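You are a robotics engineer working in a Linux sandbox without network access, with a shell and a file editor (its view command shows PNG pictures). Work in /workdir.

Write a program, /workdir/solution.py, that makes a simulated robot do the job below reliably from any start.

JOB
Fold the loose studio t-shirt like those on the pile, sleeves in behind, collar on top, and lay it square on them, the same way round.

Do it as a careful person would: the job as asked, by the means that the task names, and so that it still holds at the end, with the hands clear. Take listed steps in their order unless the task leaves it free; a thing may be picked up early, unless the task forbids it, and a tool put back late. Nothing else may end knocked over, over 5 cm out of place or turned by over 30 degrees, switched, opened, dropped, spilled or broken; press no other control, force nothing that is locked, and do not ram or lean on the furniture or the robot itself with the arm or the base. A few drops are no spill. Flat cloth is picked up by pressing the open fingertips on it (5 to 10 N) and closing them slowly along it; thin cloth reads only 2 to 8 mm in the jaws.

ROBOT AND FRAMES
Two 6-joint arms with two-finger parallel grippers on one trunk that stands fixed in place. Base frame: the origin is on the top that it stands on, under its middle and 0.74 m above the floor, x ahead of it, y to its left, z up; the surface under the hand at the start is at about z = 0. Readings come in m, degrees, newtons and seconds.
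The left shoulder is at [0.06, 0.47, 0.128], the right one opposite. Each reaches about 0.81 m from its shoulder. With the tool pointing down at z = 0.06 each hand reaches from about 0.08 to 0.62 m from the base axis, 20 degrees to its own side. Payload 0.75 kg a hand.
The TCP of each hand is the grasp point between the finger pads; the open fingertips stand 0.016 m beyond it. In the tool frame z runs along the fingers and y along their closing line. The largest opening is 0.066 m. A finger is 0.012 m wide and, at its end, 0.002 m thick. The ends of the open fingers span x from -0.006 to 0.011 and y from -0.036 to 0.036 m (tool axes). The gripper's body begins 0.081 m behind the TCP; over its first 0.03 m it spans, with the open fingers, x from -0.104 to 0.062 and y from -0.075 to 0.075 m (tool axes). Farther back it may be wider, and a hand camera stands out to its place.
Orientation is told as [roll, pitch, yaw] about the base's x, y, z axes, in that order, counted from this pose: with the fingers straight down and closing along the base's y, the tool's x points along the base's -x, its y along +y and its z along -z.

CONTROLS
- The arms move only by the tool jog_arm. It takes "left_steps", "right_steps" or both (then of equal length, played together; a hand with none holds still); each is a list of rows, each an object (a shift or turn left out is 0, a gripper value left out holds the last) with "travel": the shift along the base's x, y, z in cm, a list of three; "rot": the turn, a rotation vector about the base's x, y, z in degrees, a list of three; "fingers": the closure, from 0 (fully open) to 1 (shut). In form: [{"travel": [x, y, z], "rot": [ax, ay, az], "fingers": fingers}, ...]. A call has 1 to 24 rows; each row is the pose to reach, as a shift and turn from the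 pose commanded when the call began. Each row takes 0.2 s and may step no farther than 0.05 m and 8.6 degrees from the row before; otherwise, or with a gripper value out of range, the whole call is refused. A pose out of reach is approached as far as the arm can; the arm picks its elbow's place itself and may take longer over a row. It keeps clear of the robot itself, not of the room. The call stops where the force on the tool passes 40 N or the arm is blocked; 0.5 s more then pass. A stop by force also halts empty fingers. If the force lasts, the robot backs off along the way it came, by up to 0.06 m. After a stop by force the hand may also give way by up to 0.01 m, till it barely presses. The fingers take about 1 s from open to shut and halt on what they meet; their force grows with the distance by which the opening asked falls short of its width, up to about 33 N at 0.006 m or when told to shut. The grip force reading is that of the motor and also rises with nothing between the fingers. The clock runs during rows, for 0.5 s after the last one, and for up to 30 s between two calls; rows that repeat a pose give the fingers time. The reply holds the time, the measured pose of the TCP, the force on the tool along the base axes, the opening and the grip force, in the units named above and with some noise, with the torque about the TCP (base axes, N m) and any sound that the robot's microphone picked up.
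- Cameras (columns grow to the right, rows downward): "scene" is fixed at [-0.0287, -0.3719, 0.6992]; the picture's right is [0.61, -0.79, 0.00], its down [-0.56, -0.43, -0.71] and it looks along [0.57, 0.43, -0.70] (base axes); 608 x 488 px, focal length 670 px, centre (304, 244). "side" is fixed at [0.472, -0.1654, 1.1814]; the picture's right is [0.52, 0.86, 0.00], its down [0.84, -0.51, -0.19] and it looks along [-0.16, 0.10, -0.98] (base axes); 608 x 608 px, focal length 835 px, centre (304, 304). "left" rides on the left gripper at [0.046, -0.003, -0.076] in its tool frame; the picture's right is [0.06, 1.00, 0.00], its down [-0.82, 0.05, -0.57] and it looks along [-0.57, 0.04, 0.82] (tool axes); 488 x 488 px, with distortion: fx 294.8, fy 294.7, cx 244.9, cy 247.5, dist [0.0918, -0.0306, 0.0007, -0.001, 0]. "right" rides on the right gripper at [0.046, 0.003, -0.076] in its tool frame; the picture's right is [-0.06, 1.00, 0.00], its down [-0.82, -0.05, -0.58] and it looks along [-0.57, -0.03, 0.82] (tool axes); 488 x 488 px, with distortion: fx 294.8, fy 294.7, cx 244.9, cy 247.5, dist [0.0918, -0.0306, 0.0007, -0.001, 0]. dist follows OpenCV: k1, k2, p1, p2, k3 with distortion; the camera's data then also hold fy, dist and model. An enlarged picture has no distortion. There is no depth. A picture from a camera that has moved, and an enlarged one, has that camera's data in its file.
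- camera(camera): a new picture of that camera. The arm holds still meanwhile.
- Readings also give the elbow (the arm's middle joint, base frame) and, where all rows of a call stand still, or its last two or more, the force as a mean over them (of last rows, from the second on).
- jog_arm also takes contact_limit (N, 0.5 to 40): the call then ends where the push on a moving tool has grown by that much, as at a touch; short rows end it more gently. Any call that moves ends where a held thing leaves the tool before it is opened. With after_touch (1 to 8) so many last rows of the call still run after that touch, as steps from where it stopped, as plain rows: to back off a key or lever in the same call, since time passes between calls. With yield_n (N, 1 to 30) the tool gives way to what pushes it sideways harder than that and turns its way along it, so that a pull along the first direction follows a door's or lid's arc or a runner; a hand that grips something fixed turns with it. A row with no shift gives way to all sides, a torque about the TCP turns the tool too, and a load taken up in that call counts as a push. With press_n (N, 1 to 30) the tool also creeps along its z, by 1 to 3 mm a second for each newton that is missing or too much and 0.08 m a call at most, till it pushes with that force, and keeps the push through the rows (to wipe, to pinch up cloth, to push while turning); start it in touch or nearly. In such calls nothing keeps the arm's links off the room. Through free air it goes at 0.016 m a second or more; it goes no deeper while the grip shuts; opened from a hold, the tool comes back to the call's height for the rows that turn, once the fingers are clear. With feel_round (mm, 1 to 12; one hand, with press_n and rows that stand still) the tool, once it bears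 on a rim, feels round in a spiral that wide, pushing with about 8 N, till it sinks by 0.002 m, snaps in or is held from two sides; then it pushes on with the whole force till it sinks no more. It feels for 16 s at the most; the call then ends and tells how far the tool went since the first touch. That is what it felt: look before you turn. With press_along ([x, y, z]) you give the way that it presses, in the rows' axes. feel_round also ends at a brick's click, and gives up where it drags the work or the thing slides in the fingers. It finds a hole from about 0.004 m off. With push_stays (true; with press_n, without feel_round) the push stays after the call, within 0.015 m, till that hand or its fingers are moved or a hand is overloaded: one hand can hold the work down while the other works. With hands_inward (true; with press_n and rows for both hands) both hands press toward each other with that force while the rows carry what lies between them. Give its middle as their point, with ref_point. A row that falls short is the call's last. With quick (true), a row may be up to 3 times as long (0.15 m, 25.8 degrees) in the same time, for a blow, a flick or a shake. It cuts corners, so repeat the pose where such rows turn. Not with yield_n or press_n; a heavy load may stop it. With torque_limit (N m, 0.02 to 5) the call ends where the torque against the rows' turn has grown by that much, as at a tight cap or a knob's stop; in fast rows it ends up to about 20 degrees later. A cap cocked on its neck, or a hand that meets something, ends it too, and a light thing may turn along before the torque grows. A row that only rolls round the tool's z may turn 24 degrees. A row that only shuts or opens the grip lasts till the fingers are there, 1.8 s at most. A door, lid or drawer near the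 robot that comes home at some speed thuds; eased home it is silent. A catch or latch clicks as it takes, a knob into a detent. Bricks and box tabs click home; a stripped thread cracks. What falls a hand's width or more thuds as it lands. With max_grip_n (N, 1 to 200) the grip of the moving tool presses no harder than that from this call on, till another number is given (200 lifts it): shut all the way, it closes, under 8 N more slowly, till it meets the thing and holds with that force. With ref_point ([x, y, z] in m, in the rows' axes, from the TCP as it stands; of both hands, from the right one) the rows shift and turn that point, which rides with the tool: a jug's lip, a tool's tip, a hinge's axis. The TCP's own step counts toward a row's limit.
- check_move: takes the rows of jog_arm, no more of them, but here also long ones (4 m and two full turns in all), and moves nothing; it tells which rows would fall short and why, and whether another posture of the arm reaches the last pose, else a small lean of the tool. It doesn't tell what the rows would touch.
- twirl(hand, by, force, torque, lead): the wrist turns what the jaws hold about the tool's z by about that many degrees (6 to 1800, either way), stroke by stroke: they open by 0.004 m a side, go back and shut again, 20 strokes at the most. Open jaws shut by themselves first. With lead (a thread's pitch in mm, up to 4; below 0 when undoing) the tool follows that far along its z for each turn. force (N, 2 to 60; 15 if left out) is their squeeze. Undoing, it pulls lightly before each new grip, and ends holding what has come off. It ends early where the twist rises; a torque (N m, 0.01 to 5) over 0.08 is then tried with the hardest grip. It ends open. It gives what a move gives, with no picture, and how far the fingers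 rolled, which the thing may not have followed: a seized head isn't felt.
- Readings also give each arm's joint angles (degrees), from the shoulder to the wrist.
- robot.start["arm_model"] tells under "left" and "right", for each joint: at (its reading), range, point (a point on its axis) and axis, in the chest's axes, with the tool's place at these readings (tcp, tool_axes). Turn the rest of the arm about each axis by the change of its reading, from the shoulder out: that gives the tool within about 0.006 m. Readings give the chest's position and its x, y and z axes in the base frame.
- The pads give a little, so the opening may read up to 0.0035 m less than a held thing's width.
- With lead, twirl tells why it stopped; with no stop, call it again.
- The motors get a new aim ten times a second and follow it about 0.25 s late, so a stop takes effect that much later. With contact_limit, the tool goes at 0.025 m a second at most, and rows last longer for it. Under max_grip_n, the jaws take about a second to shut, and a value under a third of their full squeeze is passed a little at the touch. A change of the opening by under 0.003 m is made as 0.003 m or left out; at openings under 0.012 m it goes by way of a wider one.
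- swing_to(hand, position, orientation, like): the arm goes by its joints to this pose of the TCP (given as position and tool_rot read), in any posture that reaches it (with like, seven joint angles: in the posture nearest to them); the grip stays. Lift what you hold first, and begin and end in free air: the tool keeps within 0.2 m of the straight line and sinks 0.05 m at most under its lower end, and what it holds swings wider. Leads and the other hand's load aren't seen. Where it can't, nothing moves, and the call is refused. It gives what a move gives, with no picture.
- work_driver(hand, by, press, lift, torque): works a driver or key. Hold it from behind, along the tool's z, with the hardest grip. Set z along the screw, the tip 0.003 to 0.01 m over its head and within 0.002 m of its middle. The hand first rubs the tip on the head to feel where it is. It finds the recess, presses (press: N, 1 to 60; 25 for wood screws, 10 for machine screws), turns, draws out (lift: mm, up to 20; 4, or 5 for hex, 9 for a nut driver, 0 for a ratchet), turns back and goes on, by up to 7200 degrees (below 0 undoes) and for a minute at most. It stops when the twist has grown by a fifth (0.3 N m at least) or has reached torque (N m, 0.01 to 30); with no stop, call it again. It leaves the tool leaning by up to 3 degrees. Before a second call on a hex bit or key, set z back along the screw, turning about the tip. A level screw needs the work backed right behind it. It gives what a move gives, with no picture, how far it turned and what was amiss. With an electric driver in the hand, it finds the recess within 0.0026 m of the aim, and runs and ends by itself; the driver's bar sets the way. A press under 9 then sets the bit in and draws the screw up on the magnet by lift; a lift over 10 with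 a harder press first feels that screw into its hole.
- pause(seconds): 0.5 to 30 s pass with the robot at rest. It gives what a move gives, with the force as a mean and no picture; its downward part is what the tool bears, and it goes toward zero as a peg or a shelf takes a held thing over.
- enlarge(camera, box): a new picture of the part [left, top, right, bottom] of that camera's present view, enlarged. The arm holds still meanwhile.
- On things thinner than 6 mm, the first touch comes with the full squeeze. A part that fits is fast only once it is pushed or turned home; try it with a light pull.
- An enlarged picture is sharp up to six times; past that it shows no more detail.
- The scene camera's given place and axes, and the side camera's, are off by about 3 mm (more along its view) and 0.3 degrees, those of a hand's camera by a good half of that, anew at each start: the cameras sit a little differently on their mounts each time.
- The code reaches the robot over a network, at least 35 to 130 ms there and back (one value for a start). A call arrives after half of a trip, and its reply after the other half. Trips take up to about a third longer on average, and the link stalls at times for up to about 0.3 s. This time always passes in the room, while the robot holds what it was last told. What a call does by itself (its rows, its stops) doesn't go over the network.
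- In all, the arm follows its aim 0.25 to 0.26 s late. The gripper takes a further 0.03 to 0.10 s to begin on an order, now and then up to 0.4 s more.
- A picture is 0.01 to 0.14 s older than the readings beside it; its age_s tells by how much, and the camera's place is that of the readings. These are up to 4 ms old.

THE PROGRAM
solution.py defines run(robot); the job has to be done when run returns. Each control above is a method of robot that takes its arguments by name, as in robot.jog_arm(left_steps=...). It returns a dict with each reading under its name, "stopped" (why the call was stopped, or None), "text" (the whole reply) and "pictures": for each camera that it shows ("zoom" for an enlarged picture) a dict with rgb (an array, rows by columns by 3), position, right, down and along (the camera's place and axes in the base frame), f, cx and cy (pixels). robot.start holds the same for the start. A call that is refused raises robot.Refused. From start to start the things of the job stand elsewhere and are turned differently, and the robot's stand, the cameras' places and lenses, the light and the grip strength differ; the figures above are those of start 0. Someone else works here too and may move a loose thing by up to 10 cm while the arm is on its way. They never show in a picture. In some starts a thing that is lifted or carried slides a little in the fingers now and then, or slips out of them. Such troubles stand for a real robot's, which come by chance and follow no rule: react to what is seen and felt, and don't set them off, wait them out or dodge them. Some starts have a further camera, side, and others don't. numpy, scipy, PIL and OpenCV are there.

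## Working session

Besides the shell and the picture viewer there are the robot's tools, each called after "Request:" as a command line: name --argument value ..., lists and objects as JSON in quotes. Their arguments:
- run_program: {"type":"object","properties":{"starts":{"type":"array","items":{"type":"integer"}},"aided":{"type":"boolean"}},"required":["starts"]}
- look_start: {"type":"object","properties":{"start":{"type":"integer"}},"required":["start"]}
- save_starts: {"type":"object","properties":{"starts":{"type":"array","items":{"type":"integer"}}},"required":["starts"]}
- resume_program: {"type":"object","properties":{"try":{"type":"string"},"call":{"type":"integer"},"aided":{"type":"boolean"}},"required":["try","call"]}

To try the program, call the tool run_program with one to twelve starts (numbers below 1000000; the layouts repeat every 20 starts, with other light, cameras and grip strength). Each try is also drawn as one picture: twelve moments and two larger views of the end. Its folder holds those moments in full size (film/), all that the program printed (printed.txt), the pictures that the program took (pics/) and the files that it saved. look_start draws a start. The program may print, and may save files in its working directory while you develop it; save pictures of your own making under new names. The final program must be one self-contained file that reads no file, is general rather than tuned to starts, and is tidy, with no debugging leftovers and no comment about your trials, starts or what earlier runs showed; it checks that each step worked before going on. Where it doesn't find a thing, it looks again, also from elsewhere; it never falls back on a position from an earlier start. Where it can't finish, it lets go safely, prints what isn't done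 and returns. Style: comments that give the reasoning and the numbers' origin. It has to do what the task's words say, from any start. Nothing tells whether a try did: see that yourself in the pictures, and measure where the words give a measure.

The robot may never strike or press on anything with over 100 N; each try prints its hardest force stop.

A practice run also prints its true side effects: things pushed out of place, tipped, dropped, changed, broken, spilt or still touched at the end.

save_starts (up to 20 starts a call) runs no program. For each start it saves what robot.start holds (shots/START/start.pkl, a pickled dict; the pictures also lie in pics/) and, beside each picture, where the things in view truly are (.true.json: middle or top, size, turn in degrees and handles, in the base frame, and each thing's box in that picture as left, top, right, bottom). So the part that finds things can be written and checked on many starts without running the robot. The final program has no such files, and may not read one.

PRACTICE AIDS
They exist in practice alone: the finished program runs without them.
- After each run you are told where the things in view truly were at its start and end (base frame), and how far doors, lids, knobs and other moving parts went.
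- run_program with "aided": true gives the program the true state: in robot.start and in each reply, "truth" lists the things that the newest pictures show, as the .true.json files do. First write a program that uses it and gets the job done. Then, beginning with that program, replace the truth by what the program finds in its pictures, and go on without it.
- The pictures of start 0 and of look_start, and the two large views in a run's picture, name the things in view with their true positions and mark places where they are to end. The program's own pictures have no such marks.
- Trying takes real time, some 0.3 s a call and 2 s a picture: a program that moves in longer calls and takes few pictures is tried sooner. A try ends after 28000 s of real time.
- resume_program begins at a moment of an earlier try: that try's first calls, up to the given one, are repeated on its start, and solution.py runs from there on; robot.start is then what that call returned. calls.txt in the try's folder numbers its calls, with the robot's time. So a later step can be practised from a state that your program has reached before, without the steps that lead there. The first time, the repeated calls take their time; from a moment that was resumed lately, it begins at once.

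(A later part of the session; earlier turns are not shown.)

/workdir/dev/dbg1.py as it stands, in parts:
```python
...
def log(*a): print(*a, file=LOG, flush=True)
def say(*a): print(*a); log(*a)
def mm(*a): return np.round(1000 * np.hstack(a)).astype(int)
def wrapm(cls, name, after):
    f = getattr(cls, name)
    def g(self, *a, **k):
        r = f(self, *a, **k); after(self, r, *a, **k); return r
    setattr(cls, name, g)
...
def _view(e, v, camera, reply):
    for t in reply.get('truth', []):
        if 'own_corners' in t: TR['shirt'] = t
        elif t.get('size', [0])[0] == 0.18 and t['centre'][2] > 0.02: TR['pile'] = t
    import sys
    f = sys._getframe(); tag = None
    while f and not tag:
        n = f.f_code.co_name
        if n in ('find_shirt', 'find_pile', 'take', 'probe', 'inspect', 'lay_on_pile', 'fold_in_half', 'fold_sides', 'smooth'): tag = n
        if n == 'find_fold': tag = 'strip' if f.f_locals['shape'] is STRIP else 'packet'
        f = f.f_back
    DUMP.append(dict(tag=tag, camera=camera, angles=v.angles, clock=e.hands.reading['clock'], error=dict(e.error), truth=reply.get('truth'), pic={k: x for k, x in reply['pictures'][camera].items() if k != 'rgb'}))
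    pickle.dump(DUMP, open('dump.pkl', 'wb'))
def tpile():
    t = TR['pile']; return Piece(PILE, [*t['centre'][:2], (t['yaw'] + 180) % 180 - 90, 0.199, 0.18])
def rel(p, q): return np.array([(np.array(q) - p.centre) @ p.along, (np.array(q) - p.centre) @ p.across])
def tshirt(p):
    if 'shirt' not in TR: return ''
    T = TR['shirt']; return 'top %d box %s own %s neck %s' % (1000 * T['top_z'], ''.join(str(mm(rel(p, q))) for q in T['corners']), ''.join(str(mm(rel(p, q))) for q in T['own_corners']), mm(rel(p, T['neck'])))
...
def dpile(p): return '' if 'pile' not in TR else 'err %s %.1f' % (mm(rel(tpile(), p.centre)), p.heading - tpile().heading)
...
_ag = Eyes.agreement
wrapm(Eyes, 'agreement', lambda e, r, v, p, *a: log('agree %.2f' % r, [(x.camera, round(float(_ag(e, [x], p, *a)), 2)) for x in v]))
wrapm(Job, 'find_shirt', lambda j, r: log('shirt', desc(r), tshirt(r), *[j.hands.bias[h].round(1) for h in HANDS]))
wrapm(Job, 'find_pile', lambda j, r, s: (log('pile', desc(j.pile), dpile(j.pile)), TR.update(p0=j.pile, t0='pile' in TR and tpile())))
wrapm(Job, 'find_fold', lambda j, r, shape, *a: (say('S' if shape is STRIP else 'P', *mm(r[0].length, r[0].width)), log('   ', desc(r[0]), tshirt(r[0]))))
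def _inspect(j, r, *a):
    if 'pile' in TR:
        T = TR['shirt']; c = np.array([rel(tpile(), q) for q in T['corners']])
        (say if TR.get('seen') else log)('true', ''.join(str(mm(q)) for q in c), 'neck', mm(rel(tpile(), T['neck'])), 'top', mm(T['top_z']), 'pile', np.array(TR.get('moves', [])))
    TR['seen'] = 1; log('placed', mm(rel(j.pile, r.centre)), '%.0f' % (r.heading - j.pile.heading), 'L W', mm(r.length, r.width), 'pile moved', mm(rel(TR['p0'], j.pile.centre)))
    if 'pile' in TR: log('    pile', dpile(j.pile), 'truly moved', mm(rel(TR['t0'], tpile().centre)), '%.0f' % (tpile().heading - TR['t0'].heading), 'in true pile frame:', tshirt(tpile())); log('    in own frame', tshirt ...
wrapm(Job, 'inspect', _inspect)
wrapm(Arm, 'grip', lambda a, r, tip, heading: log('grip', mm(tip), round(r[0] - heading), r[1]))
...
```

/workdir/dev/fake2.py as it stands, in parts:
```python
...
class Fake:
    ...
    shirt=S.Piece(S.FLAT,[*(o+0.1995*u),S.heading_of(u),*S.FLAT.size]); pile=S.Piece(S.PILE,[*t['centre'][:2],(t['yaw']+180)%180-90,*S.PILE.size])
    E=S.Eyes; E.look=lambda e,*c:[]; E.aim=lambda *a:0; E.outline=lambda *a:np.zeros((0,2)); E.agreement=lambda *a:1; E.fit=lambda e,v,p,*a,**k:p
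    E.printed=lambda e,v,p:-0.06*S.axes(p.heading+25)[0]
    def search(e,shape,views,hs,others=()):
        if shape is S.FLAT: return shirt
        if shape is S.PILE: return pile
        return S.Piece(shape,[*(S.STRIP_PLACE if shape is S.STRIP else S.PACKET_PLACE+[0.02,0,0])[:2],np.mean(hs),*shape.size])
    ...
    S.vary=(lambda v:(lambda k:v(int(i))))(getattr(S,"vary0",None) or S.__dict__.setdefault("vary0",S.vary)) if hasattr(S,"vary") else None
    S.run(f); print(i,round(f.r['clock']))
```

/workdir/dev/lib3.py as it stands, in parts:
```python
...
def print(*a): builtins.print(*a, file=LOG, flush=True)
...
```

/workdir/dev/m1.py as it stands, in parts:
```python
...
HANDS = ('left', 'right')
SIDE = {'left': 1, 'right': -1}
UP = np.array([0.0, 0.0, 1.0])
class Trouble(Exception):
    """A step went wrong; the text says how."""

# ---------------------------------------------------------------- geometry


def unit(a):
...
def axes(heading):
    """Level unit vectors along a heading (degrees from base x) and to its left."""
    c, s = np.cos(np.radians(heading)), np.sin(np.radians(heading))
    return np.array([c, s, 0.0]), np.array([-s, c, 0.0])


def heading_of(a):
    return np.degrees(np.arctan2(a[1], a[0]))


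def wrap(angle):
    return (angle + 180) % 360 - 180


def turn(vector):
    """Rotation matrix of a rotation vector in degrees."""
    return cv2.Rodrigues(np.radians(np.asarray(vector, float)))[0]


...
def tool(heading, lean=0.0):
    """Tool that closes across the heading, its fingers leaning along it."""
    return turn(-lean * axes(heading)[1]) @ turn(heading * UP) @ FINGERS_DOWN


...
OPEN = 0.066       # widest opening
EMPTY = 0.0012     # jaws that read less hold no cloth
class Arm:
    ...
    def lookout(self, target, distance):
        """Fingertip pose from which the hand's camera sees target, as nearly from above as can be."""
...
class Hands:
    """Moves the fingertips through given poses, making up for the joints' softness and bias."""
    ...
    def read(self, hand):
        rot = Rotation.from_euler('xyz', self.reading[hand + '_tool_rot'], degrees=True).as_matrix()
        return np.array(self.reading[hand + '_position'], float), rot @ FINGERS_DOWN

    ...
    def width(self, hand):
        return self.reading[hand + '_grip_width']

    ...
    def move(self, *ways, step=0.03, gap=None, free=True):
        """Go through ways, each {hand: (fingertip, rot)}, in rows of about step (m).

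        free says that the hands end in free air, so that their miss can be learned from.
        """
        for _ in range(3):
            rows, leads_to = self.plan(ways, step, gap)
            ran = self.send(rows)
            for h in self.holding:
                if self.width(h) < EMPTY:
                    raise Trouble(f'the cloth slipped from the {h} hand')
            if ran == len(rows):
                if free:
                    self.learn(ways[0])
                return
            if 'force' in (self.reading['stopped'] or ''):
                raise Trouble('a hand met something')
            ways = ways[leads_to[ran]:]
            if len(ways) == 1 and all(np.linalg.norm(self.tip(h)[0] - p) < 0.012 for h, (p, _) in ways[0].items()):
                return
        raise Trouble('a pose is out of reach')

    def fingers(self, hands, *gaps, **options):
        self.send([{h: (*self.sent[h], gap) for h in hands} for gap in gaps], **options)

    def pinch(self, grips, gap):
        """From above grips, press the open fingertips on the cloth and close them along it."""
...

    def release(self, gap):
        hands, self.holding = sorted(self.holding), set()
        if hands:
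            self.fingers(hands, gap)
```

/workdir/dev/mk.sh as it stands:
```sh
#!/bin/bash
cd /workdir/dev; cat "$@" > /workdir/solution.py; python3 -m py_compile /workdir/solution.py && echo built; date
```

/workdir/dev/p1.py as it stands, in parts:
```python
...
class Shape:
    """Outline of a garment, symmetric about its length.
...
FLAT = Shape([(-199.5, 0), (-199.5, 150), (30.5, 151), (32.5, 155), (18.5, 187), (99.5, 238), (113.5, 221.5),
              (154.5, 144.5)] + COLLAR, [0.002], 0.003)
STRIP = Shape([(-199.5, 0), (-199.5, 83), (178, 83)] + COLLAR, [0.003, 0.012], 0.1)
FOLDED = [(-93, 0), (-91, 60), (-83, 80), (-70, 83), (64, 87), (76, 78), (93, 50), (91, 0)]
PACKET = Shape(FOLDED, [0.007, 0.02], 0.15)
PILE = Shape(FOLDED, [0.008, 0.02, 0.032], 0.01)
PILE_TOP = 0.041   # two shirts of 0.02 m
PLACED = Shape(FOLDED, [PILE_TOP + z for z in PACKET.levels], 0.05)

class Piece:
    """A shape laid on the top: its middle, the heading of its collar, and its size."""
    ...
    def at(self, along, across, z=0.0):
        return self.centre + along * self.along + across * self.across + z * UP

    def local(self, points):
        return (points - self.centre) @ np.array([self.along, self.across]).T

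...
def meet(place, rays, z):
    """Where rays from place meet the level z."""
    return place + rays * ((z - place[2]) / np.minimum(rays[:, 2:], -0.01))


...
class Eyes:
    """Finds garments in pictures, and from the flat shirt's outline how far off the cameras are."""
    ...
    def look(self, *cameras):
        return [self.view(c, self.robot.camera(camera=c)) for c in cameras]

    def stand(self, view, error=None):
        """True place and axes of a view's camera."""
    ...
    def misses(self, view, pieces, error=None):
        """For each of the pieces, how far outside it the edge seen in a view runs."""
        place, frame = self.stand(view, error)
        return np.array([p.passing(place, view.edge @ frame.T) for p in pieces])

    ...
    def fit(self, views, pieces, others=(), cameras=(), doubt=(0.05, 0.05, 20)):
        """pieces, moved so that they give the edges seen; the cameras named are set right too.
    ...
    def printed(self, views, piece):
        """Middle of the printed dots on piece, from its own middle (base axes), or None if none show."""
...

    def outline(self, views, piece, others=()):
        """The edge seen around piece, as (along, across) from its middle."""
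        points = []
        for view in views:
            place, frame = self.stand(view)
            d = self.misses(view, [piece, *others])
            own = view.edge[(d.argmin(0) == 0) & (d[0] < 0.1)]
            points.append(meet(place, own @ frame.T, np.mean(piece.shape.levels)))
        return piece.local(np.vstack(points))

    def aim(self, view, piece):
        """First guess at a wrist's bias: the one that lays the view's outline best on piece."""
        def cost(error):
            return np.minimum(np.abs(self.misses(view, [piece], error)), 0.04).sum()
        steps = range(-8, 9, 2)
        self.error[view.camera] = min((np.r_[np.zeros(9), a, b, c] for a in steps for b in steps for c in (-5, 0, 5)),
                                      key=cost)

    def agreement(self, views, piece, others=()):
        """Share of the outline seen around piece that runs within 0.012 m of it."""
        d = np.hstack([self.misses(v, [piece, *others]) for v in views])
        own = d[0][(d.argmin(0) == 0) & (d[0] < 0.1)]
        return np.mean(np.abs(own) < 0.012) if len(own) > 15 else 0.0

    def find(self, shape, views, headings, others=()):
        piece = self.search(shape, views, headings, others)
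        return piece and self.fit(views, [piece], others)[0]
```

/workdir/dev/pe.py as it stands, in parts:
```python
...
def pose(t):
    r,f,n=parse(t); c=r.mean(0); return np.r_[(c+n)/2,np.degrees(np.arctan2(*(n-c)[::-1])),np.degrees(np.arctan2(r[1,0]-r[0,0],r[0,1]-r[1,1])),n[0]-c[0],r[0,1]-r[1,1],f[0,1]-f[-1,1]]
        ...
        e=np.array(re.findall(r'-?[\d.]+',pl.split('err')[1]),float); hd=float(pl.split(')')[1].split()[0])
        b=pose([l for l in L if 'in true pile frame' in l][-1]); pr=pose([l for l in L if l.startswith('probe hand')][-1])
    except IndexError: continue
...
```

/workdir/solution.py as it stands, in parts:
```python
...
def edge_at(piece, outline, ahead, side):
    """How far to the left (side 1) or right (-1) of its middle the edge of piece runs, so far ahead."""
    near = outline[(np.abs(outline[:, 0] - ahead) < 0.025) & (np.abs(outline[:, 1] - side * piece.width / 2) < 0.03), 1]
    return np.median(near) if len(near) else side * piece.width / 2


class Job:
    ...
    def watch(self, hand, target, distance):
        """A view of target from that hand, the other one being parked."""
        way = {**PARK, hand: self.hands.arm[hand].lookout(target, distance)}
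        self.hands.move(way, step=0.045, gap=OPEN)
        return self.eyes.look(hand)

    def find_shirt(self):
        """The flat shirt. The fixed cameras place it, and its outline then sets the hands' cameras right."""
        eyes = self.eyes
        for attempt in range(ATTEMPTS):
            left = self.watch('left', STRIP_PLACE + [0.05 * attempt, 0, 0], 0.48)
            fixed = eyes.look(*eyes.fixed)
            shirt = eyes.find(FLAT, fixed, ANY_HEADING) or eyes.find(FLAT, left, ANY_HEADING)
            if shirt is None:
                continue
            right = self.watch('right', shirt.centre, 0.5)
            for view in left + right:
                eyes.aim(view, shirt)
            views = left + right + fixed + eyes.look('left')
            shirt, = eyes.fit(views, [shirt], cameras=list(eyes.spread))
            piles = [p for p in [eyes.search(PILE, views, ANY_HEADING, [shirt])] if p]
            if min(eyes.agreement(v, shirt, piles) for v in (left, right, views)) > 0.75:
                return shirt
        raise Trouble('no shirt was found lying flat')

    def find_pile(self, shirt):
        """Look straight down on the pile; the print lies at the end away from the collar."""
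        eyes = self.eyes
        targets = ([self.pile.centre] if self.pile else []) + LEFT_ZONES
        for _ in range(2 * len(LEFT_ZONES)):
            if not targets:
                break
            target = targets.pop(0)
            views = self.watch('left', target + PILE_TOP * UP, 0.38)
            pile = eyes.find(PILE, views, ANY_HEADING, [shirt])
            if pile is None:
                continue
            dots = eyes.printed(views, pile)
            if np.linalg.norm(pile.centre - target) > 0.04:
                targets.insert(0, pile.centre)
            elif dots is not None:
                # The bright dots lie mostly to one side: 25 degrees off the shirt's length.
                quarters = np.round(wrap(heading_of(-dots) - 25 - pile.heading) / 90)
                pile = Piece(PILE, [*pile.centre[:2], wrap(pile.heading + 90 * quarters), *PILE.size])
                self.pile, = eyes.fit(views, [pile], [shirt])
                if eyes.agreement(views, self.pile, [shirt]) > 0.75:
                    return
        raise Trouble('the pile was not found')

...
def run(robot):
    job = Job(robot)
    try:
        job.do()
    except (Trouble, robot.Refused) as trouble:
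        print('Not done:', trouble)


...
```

```bash
cd /workdir/dev; cp j1.py j1_025.py; cp p1.py p1_025.py; cp m1.py m1_025.py; cat > j1.py <<'E'

# ----------------------------------------------------------------- the job

ANY_HEADING = range(-180, 180, 10)
ATTEMPTS = 4

# The folds are laid where both arms reach the whole length of the shirt, well short of the pile.
STRIP_PLACE = np.array([0.335, -0.075, 0.0])
PACKET_PLACE = np.array([0.335, -0.05, 0.0])
PARK = {'left': (np.array([0.32, 0.24, 0.22]), tool(-45)), 'right': (np.array([0.3, -0.33, 0.22]), tool(40))}
LEFT_ZONES = [np.array([x, y, 0.0]) for x, y in ((0.28, 0.24), (0.42, 0.24), (0.2, 0.2), (0.35, 0.4))]

PINS = {'left': (-0.1835, 0.075), 'right': (0.1585, 0.068)}
PIN_GAP = 0.042
SWING = {
    'left': [(0.018, 0.297), (-0.062, 0.217), (-0.117, 0.162), (-0.152, 0.127), (-0.119, 0.122),
             (-0.073, 0.097), (-0.037, 0.072), (0.003, 0.05), (0.039, 0.034), (0.07, 0.016)],
    'right': [(0.018, 0.297), (-0.062, 0.217), (-0.107, 0.172), (-0.132, 0.147), (-0.099, 0.143),
              (-0.058, 0.121), (-0.022, 0.102), (0.013, 0.072), (0.044, 0.042), (0.07, 0.016)]}
X = dict(narrow=np.array([0.008, 0.014]), low=1, wrong=0, over=0.104, bias=2.5, ztop=0.215)
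INSET = 0.029
GATHER = 0.022


def edge_at(piece, outline, ahead, side):
    """How far to the left (side 1) or right (-1) of its middle the edge of piece runs, so far ahead."""
    near = (np.abs(outline[:, 0] - ahead) < 0.025) & (np.abs(outline[:, 1] - side * piece.width / 2) < 0.03)
    return np.median(outline[near, 1]) if near.any() else side * piece.width / 2


def shifted(way, shift):
    return {h: (tip + shift, rot) for h, (tip, rot) in way.items()}


class Job:
    def __init__(self, robot):
        self.hands = Hands(robot)
        self.eyes = Eyes(robot, self.hands)
        self.pile = None
        self.fold = None        # the partly folded shirt, as last seen or laid
        self.span = None        # the widest measure of the folded shirt
        self.taken = {}         # where the hands that are at the cloth took it

    # ---- looking

    def watch(self, hand, target, distance):
        """A view of target from that hand, the other one being parked."""
        way = {**PARK, hand: self.hands.arm[hand].lookout(target, distance)}
        self.hands.move(way, step=0.045, gap=OPEN)
        return self.eyes.look(hand)

    def find_shirt(self):
        """The flat shirt. The fixed cameras place it; the first time, its outline also sets all cameras right."""
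        eyes = self.eyes
        for attempt in range(ATTEMPTS):
            left = self.watch('left', STRIP_PLACE + [0.04 * attempt, 0, 0], 0.48)
            fixed = eyes.look(*eyes.fixed)
            known = [self.pile] if self.pile else []
            shirt = eyes.find(FLAT, fixed, ANY_HEADING, known) or eyes.find(FLAT, left, ANY_HEADING, known)
            if shirt is None:
                continue
            right = self.watch('right', shirt.centre, 0.5)
            views = left + right + fixed + eyes.look('left')
            if not known:
                for view in left + right:
                    eyes.aim(view, shirt)
            shirt, = eyes.fit(views, [shirt], known, cameras=() if known else list(eyes.spread))
            piles = [p for p in [eyes.search(PILE, views, ANY_HEADING, [shirt])] if p]
            if min(eyes.agreement(v, shirt, piles) for v in (left, right, views)) > 0.7:
                return shirt
        raise Trouble('no shirt was found lying flat')

    def find_pile(self, shirt):
        """Look down on the pile; the print lies at the end away from the collar."""
        eyes = self.eyes
        targets = ([self.pile.centre] if self.pile else []) + LEFT_ZONES
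        for _ in range(2 * len(LEFT_ZONES)):
            if not targets:
                break
            target = targets.pop(0)
            views = self.watch('left', target + PILE_TOP * UP, 0.38)
            pile = eyes.find(PILE, views, ANY_HEADING, [shirt])
            if pile is None:
                continue
            dots = eyes.printed(views, pile)
            if np.linalg.norm(pile.centre - target) > 0.04:
                targets.insert(0, pile.centre)
            elif dots is not None:
                # The bright dots lie mostly to one side: 25 degrees off the shirt's length.
                quarters = np.round(wrap(heading_of(-dots) - 25 - pile.heading) / 90)
                pile = Piece(PILE, [*pile.centre[:2], wrap(pile.heading + 90 * quarters), *PILE.size])
                self.pile, = eyes.fit(views, [pile], [shirt])
                if eyes.agreement(views, self.pile, [shirt]) > 0.75:
                    return
        raise Trouble('the pile was not found')

    def find_fold(self, distance):
        """The partly folded shirt and its outline. Finding it in its new shape shows that the fold worked."""
        laid = self.fold
        for attempt in range(ATTEMPTS):
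            target = self.fold.centre
            views = self.watch('left' if attempt == 2 else 'right', target, distance)
            piece = self.eyes.find(laid.shape, views, laid.heading + np.arange(-40, 41, 10), [self.pile])
            if piece and self.eyes.agreement(views, piece, [self.pile]) > 0.5:
                self.fold = piece
                if np.linalg.norm(piece.centre - target) < 0.05:
                    return piece, self.eyes.outline(views, piece, [self.pile])
        raise Trouble('the shirt was not found in the shape that the last fold should have left')

    # ---- taking and letting go

    def take(self, grips, gap, least, pieces=()):
        """Pinch the cloth at grips and lift it a little, unless one of the pieces has been moved meanwhile.

        A pinch thinner than least has missed layers. Gives where the fingertips took the cloth.
        """
        hands = self.hands
        hands.move(shifted(grips, 0.075 * UP), step=0.04, gap=gap)
        views = self.eyes.look(*self.eyes.fixed) if pieces else []
        for piece in pieces:
            if self.eyes.agreement(views, piece, [p for p in (*pieces, self.pile) if p is not piece], unseen=1) < 0.45:
                hands.move(shifted(grips, 0.16 * UP))
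                raise Again('something was moved')
        self.taken = grips
        if hands.pinch(grips, gap) < least:
            raise Again('the pinch was too thin')
        self.taken = {h: (np.r_[hands.tip(h)[0][:2], tip[2]], rot) for h, (tip, rot) in grips.items()}
        hands.holding = set(grips)
        hands.move(shifted(self.taken, 0.04 * UP))
        if min(hands.width(h) for h in grips) < 0.7 * least:
            raise Again('layers slipped out of the pinch')
        return {h: tip for h, (tip, _) in self.taken.items()}

    def let_go(self, gap, *ways):
        """Open the hands that are at the cloth and take them away through ways."""
        self.hands.holding = set()
        self.hands.fingers(self.taken, gap)
        self.taken = {}
        for way in ways:
            self.hands.move(way, step=0.04, free=way is ways[-1])

    def put_back(self):
        """Break off: lay down what is still held where it was taken, and lift the hands clear."""
        hands, taken = self.hands, self.taken
        if taken:
            lifted, hands.holding = hands.holding, set()
            if lifted and any(hands.width(h) > EMPTY for h in taken):
                hands.move(shifted(taken, 0.04 * UP), shifted(taken, 0.008 * UP), free=False)
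            self.let_go(0.05, shifted({h: hands.tip(h) for h in taken}, 0.12 * UP))

    # ---- the steps

    def slants(self, shirt):
        return {h: self.hands.arm[h].grip(shirt.at(*PINS[h], 0.002), shirt.heading) for h in HANDS}

    def bring_nearer(self, shirt):
        """Draw the flat shirt toward the left arm by its left sleeve and hem, if the pile leaves room."""
        hands = self.hands
        tips = {'left': shirt.at(0.095, 0.185, 0.002), 'right': shirt.at(-0.175, 0.12, 0.002)}
        shift = 0.06 * axes(heading_of(hands.arm['left'].shoulder - tips['right']))[0]
        if self.pile.distance(np.array([shirt.at(0.1, 0.238), shirt.at(0.018, 0.187)]) + shift).min() < 0.025:
            return
        grips = {h: (tip, tool(*hands.arm[h].grip(tip, shirt.heading))) for h, tip in tips.items()}
        hands.move(shifted(grips, 0.18 * UP), step=0.045)
        self.take(grips, 0.036, 0.002, [shirt])
        end = shifted(self.taken, shift)
        hands.move(shifted(end, 0.04 * UP), shifted(end, 0.006 * UP), free=False)
        self.let_go(0.04, shifted(end, 0.12 * UP))

    def fold_sides(self, attempt):
        hands = self.hands
        shirt = self.find_shirt()
        self.find_pile(shirt)
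        if abs(self.slants(shirt)['left'][0] - shirt.heading) > 20:
            self.bring_nearer(shirt)
            shirt = self.find_shirt()
        slants = self.slants(shirt)
        inward = {h: SIDE[h] * PIN_GAP / 4 * abs(np.sin(np.radians(slants[h][0] - shirt.heading))) for h in HANDS}
        grips = {h: (shirt.at(*PINS[h], 0.002) + inward[h] * shirt.along, tool(*slants[h])) for h in HANDS}
        hands.move({h: (p + 0.18 * UP - 0.04 * (h == 'right') * shirt.across, r) for h, (p, r) in grips.items()},
                   step=0.045)
        taken = self.take(grips, PIN_GAP + 0.004 * attempt, 0.0024, [shirt])
        pins = {h: shirt.local(taken[h])[0] + inward[h] - SIDE[h] * 0.002 for h in HANDS}

        def held(places, share=1.0):
            centre = shirt.centre + share * (STRIP_PLACE - shirt.centre)
            along, across = axes((1 - share) * shirt.heading)
            way = {}
            for h, (side, z) in zip(HANDS, places):
                heading, lean = slants[h][0] - share * shirt.heading, slants[h][1]
                rot = tool(heading, lean)
                if h == 'left':
                    rot = turn(-18 * share * along) @ tool(heading, lean * (1 - share))
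                way[h] = (centre + pins[h] * along + side * across + z * UP, rot)
            return way
        hands.move(*[held([(PINS[h][1] + share * (0.095 - PINS[h][1]), z) for h in HANDS], share) for share, z in
                     ((0.3, 0.142), (0.6, 0.222), (0.85, 0.292), (1, 0.35))], step=0.04)
        hands.fingers(HANDS, None, None, None)
        n = X['narrow']
        less = [(0, 0), (0, 0), (0.5, 0.5), (1, 1), (1.15, 0.85), (1.35, 0.65), (1.5, 0.5), (1.7, 0.3), (1.85, 0.15), (2, 0)]
        taut = 0.035 * np.array([1, 0.6, 0.25] + [0] * 7)
        low = X['low'] * np.array([0, 0, 0, 0, 0, 0.012, 0.024, 0.017, 0.008, 0])
        swing = [held(np.array(places) - np.outer(n, d) + [1.5 * np.mean(n) + t, 0] - [[0, l], [0, 0]])
                 for places, d, t, l in zip(zip(*SWING.values()), less, taut, low)]
        hands.move(*swing[:4])
        hands.move(*swing[4:-1])
        hands.move(swing[-1], free=False)
        self.let_go(0.03, held([(0.088, 0.047), (0.08, 0.047)]), held([(0.1, 0.112), (0.085, 0.112)]))
        self.fold = Piece(STRIP, [*STRIP_PLACE[:2], 0, *STRIP.size])

    def fold_in_half(self, attempt):
        hands = self.hands
        strip, outline = self.find_fold(0.48)
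        shift, inset, least = [(0, 0.021, 0.005), (-0.008, 0.026, 0.0044), (0.008, 0.018, 0.003), (0, 0.024, 0.003)][attempt]
        ahead = strip.length / 2 - 0.191 + shift
        grips = {h: (strip.at(ahead, edge_at(strip, outline, ahead, SIDE[h]) - SIDE[h] * inset, 0.006),
                     tool(strip.heading - 90 * SIDE[h], 33)) for h in HANDS}
        hands.move({h: (strip.at(ahead, SIDE[h] * 0.19, 0.16), grips[h][1]) for h in HANDS}, step=0.045)
        taken = self.take(grips, 0.06, least, [strip])
        middle = (taken['left'] + taken['right']) / 2 * [1, 1, 0]
        reach = np.linalg.norm(taken['left'] - taken['right']) / 2
        heading = np.clip(self.pile.heading, -10, 20)

        def held(ahead, z, roll=0, share=1.0, out=0.003):
            yaw = share * (heading - strip.heading)
            along, across = axes(strip.heading + yaw)
            centre = middle + share * (PACKET_PLACE - middle) + ahead * along + z * UP
            return {h: (centre + SIDE[h] * (reach + out) * across, turn(-roll * across) @ turn(yaw * UP) @ grips[h][1])
                    for h in HANDS}
        hands.move(held(0.07, 0.14, share=0.5), held(0.2, X['ztop']))
        hands.move(held(0.11, 0.19), held(0.035, 0.14, 6), held(-0.01, 0.085, 12), held(-0.06, 0.042, 12),
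                   step=0.049, free=False)
        self.let_go(0.03, held(-0.11, 0.047, 12), held(-0.11, 0.087, 12, out=0.017), held(-0.11, 0.152, 12, out=0.1))
        self.fold = Piece(PACKET, [*PACKET_PLACE[:2], heading, *PACKET.size])

    def lay_on_pile(self, attempt):
        hands = self.hands
        packet, outline = self.find_fold(0.4)
        self.span = np.ptp(outline[:, 1])
        self.find_pile(packet)
        pile = self.pile
        slant = 0.7 * np.clip(wrap(heading_of(pile.centre - packet.centre) - heading_of(pile.across)), -20, 45)
        ahead = 0.002 - (packet.width / 2 - INSET) * np.tan(np.radians(slant))
        aside = edge_at(packet, outline, ahead, 1) - INSET
        tip, rot = packet.at(ahead, aside, 0.006), turn(-5 * packet.along) @ tool(packet.heading)
        hands.move({'left': (tip + 0.18 * UP, rot)}, step=0.045)
        self.take({'left': (tip, rot)}, OPEN, 0.005 - 0.0007 * attempt, [packet, pile])
        onward = axes(pile.heading + slant + X['bias'])[1]
        end = pile.at(ahead + 0.004, aside - GATHER + X['wrong'])

        def held(short, z):
            return {'left': (end - short * onward + z * UP, turn((pile.heading - packet.heading) * UP) @ rot)}
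        try:
            hands.move(held(0.2, 0.075), held(0.13, 0.098), held(0.07, 0.11), held(0.03, 0.11), held(0.005, 0.085),
                       held(0, 0.06), step=0.04, free=False)
        except Again:
            if pile.distance(hands.tip('left')[0][None])[0] > -0.04:
                raise
        self.let_go(0.05, held(-0.02, 0.07), held(-0.02, 0.12))

    def stack_outline(self):
        """The outline of the pile with the shirt on it, from the pile's middle."""
        stack = Piece(STACK, self.pile.values)
        for distance in (0.43, 0.36, 0.5):
            views = self.watch('left', stack.at(0, 0, PILE_TOP), distance)
            outline = self.eyes.outline(views, stack, rim=0.15)
            if len(outline) > 30:
                return outline
        raise Trouble('the pile was lost from sight')

    def centre_on_pile(self, attempt):
        hands, pile = self.hands, self.pile
        outline = self.stack_outline()
        ahead, farthest = outline[np.abs(outline[:, 1]).argmax()]
        side = -np.sign(farthest)
        other = (side * outline[:, 1]).max()
        other = other if other > 0.097 else self.span - abs(farthest)
        shift = (abs(farthest) - other) / 2
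        if abs(farthest) < X['over'] or shift < 0.008:
            return
        tip = pile.at(np.clip(ahead / 2, -0.03, 0.03), side * (other - 0.008 - INSET), PILE_TOP + 0.006)
        grip = {'left': (tip, turn(-5 * side * pile.along) @ tool(*hands.arm['left'].grip(tip, pile.heading)))}
        hands.move(shifted(grip, 0.14 * UP), step=0.045)
        self.take(grip, OPEN, 0.003)
        end = shifted(grip, side * (shift - GATHER) * pile.across)
        hands.move(shifted(end, (0.03 + 0.4 * shift) * UP), shifted(end, 0.013 * UP), free=False)
        end = shifted(end, side * 0.02 * pile.across)
        self.let_go(0.05, shifted(end, 0.023 * UP), shifted(end, 0.08 * UP))

    def smooth(self, attempt):
        pile = self.pile
        if X.get('look'): self.stack_outline()
        rot = tool(*self.hands.arm['left'].grip(pile.at(0, 0, PILE_TOP), pile.heading))
        spots = [(0.04, 0.04), (-0.01, 0.04), (-0.06, 0.04), (-0.06, -0.04), (-0.01, -0.04), (0.04, -0.04)]
        ways = [{'left': (pile.at(*spot, PILE_TOP + z), rot)} for spot in spots for z in (0.06, 0.012, 0.012, 0.06)]
        self.hands.move(shifted(ways[0], 0.04 * UP), step=0.045, gap=0.05)
        self.hands.move(*ways, step=0.025)

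    def do(self):
        for step in (self.fold_sides, self.fold_in_half, self.lay_on_pile, self.centre_on_pile, self.smooth):
            for attempt in range(ATTEMPTS):
                try:
                    step(attempt)
                    break
                except Again as reason:
                    if attempt == ATTEMPTS - 1:
                        raise
                    print('Trying again:', reason)
                    self.put_back()
        beyond = (np.abs(self.stack_outline()).max(0) - [0.0995, 0.09]).max()
        if beyond > 0.025:
            raise Trouble(f'the shirt lies {100 * beyond:.1f} cm over the edge of the pile')


def run(robot):
    job = Job(robot)
    try:
        job.do()
    except (Trouble, robot.Refused) as trouble:
        print('Not done:', trouble)
        try:
            job.put_back()
        except (Trouble, robot.Refused):
            job.hands.fingers(HANDS, OPEN)
E
python3 - <<'E'
s=open('m1.py').read()
s=s.replace('''

# ---------------------------------------------------------------- geometry''','''

class Again(Trouble):
    """A step went wrong in a way that another attempt may mend."""


# ---------------------------------------------------------------- geometry''',1)
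s=s.replace("raise Trouble(f'the cloth slipped","raise Again(f'the cloth slipped")
s=s[:s.index("\n    def release(")]
open('m1.py','w').write(s)
s=open('p1.py').read()
s=s.replace("PLACED = Shape(FOLDED, [PILE_TOP + z for z in PACKET.levels], 0.05)","STACK = Shape(FOLDED, PILE.levels + [PILE_TOP + z for z in PACKET.levels], 0.01)")
a=s.index("    def outline("); b=s.index("    def aim(")
s=s[:a]+'''    def outline(self, views, piece, others=(), rim=0.06):
        """The edge seen within rim of piece, as (along, across) from its middle."""
        points = []
        for view in views:
            place, frame = self.stand(view)
            d = self.misses(view, [piece, *others])
            rays = view.edge[(d.argmin(0) == 0) & (d[0] < rim)] @ frame.T
            # A ray grazes the piece at the level where it comes nearest to it.
            spots = np.array([meet(place, rays, z) for z in piece.shape.levels])
            points.append(spots[np.argmin([piece.distance(s) for s in spots], 0), np.arange(len(rays))])
        return piece.local(np.vstack(points))

'''+s[b:]
s=s.replace('''    def agreement(self, views, piece, others=()):
        """Share of the outline seen around piece that runs within 0.012 m of it."""''','''    def agreement(self, views, piece, others=(), unseen=0):
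        """Share of the outline seen around piece that runs within 0.012 m of it; unseen if too little shows."""''')
s=s.replace("if len(own) > 15 else 0.0","if len(own) > 15 else unseen")
open('p1.py','w').write(s)
s=open('dbg1.py').read()
s=s.replace("('find_shirt', 'find_pile', 'take', 'probe', 'inspect', 'lay_on_pile', 'fold_in_half', 'fold_sides', 'smooth'): tag = n","('find_shirt', 'find_pile', 'take', 'stack_outline'): tag = {'stack_outline': 'inspect'}.get(n, n)")
s=s.replace("'strip' if f.f_locals['shape'] is STRIP","'strip' if f.f_locals['laid'].shape is STRIP")
s=s.replace("lambda j, r, shape, *a: (say('S' if shape is STRIP else 'P'","lambda j, r, *a: (say('S' if r[0].shape is STRIP else 'P'")
s=s.replace("lambda e, r, v, p, *a: log('agree","lambda e, r, v, p, *a, **k: log('agree")
a=s.index("def _inspect("); b=s.index("LAY = ")
s=s[:a]+'''def _inspect(j, r, *a):
    say('seen', mm(r[:, 0].min(), r[:, 0].max(), r[:, 1].max(), r[:, 1].min()))
    if 'pile' in TR:
        log('    pile', dpile(j.pile), 'truly moved', mm(rel(TR['t0'], tpile().centre)), '%.0f' % (tpile().heading - TR['t0'].heading), 'in true pile frame:', tshirt(tpile()))
wrapm(Job, 'stack_outline', _inspect)
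wrapm(Arm, 'grip', lambda a, r, tip, heading: log('grip', mm(tip), round(r[0] - heading), r[1]))
'''+s[b:]
open('dbg1.py','w').write(s)
s=open('fake2.py').read()
s=s.replace("E.outline=lambda *a:np.zeros((0,2)); E.agreement=lambda *a:1","E.outline=lambda e,v,p,*a,**k:np.array([[u,w] for u in np.linspace(-0.09,0.09,20) for w in (-0.085,0.085)])+([0,0.025*(-1)**(int(i)//20)] if p.shape is S.STACK else 0); E.agreement=lambda *a,**k:1")
s=s.replace("S.run(f); print","S.Job.bring_nearer=(lambda g:(lambda j,sh:(g(j,sh),globals().update(shirt=S.Piece(S.FLAT,sh.values+[-0.017,0.068,0,0,0])))))(S.__dict__.setdefault('bn0',S.Job.bring_nearer))\n    S.run(f); print")
open('fake2.py','w').write(s)
s=open('pe.py').read()
s=s.replace("; pr=pose([l for l in L if l.startswith('probe hand')][-1])","")
open('pe.py','w').write(s)
E
cat > x1.py <<'E'

def vary(k):
    w = {361: -18, 363: 18, 366: -18, 364: 18, 375: -18, 377: -35}.get(k, 0)
    say('w', w); X.update(wrong=w / 1000, look=1)
E
./mk.sh m1.py p1.py j1.py dbg1.py x1.py; OMP_NUM_THREADS=1 timeout 550 python3 fake2.py $(seq 0 19) 22 24 26 33 34 2>&1 | tail -50
```

```text
built
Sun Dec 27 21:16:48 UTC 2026
   0 close 20 0.059 [ 0.24  -0.01   0.202] [ 0.492 -0.071  0.242]
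0 119
1 100
2 109
3 100
4 99
5 101
   6 trunk left 0 [0.06  0.148 0.271]
6 110
   7 close 20 0.047 [0.404 0.068 0.176] [ 0.222 -0.11   0.156]
7 117
8 107
9 120
10 102
11 101
   12 close 10 0.054 [0.378 0.071 0.175] [ 0.193 -0.109  0.156]
12 116
13 104
14 101
15 107
16 102
17 103
18 100
19 100
22 110
24 99
   6 trunk left 0 [0.06  0.148 0.271]
26 108
33 106
34 103
```

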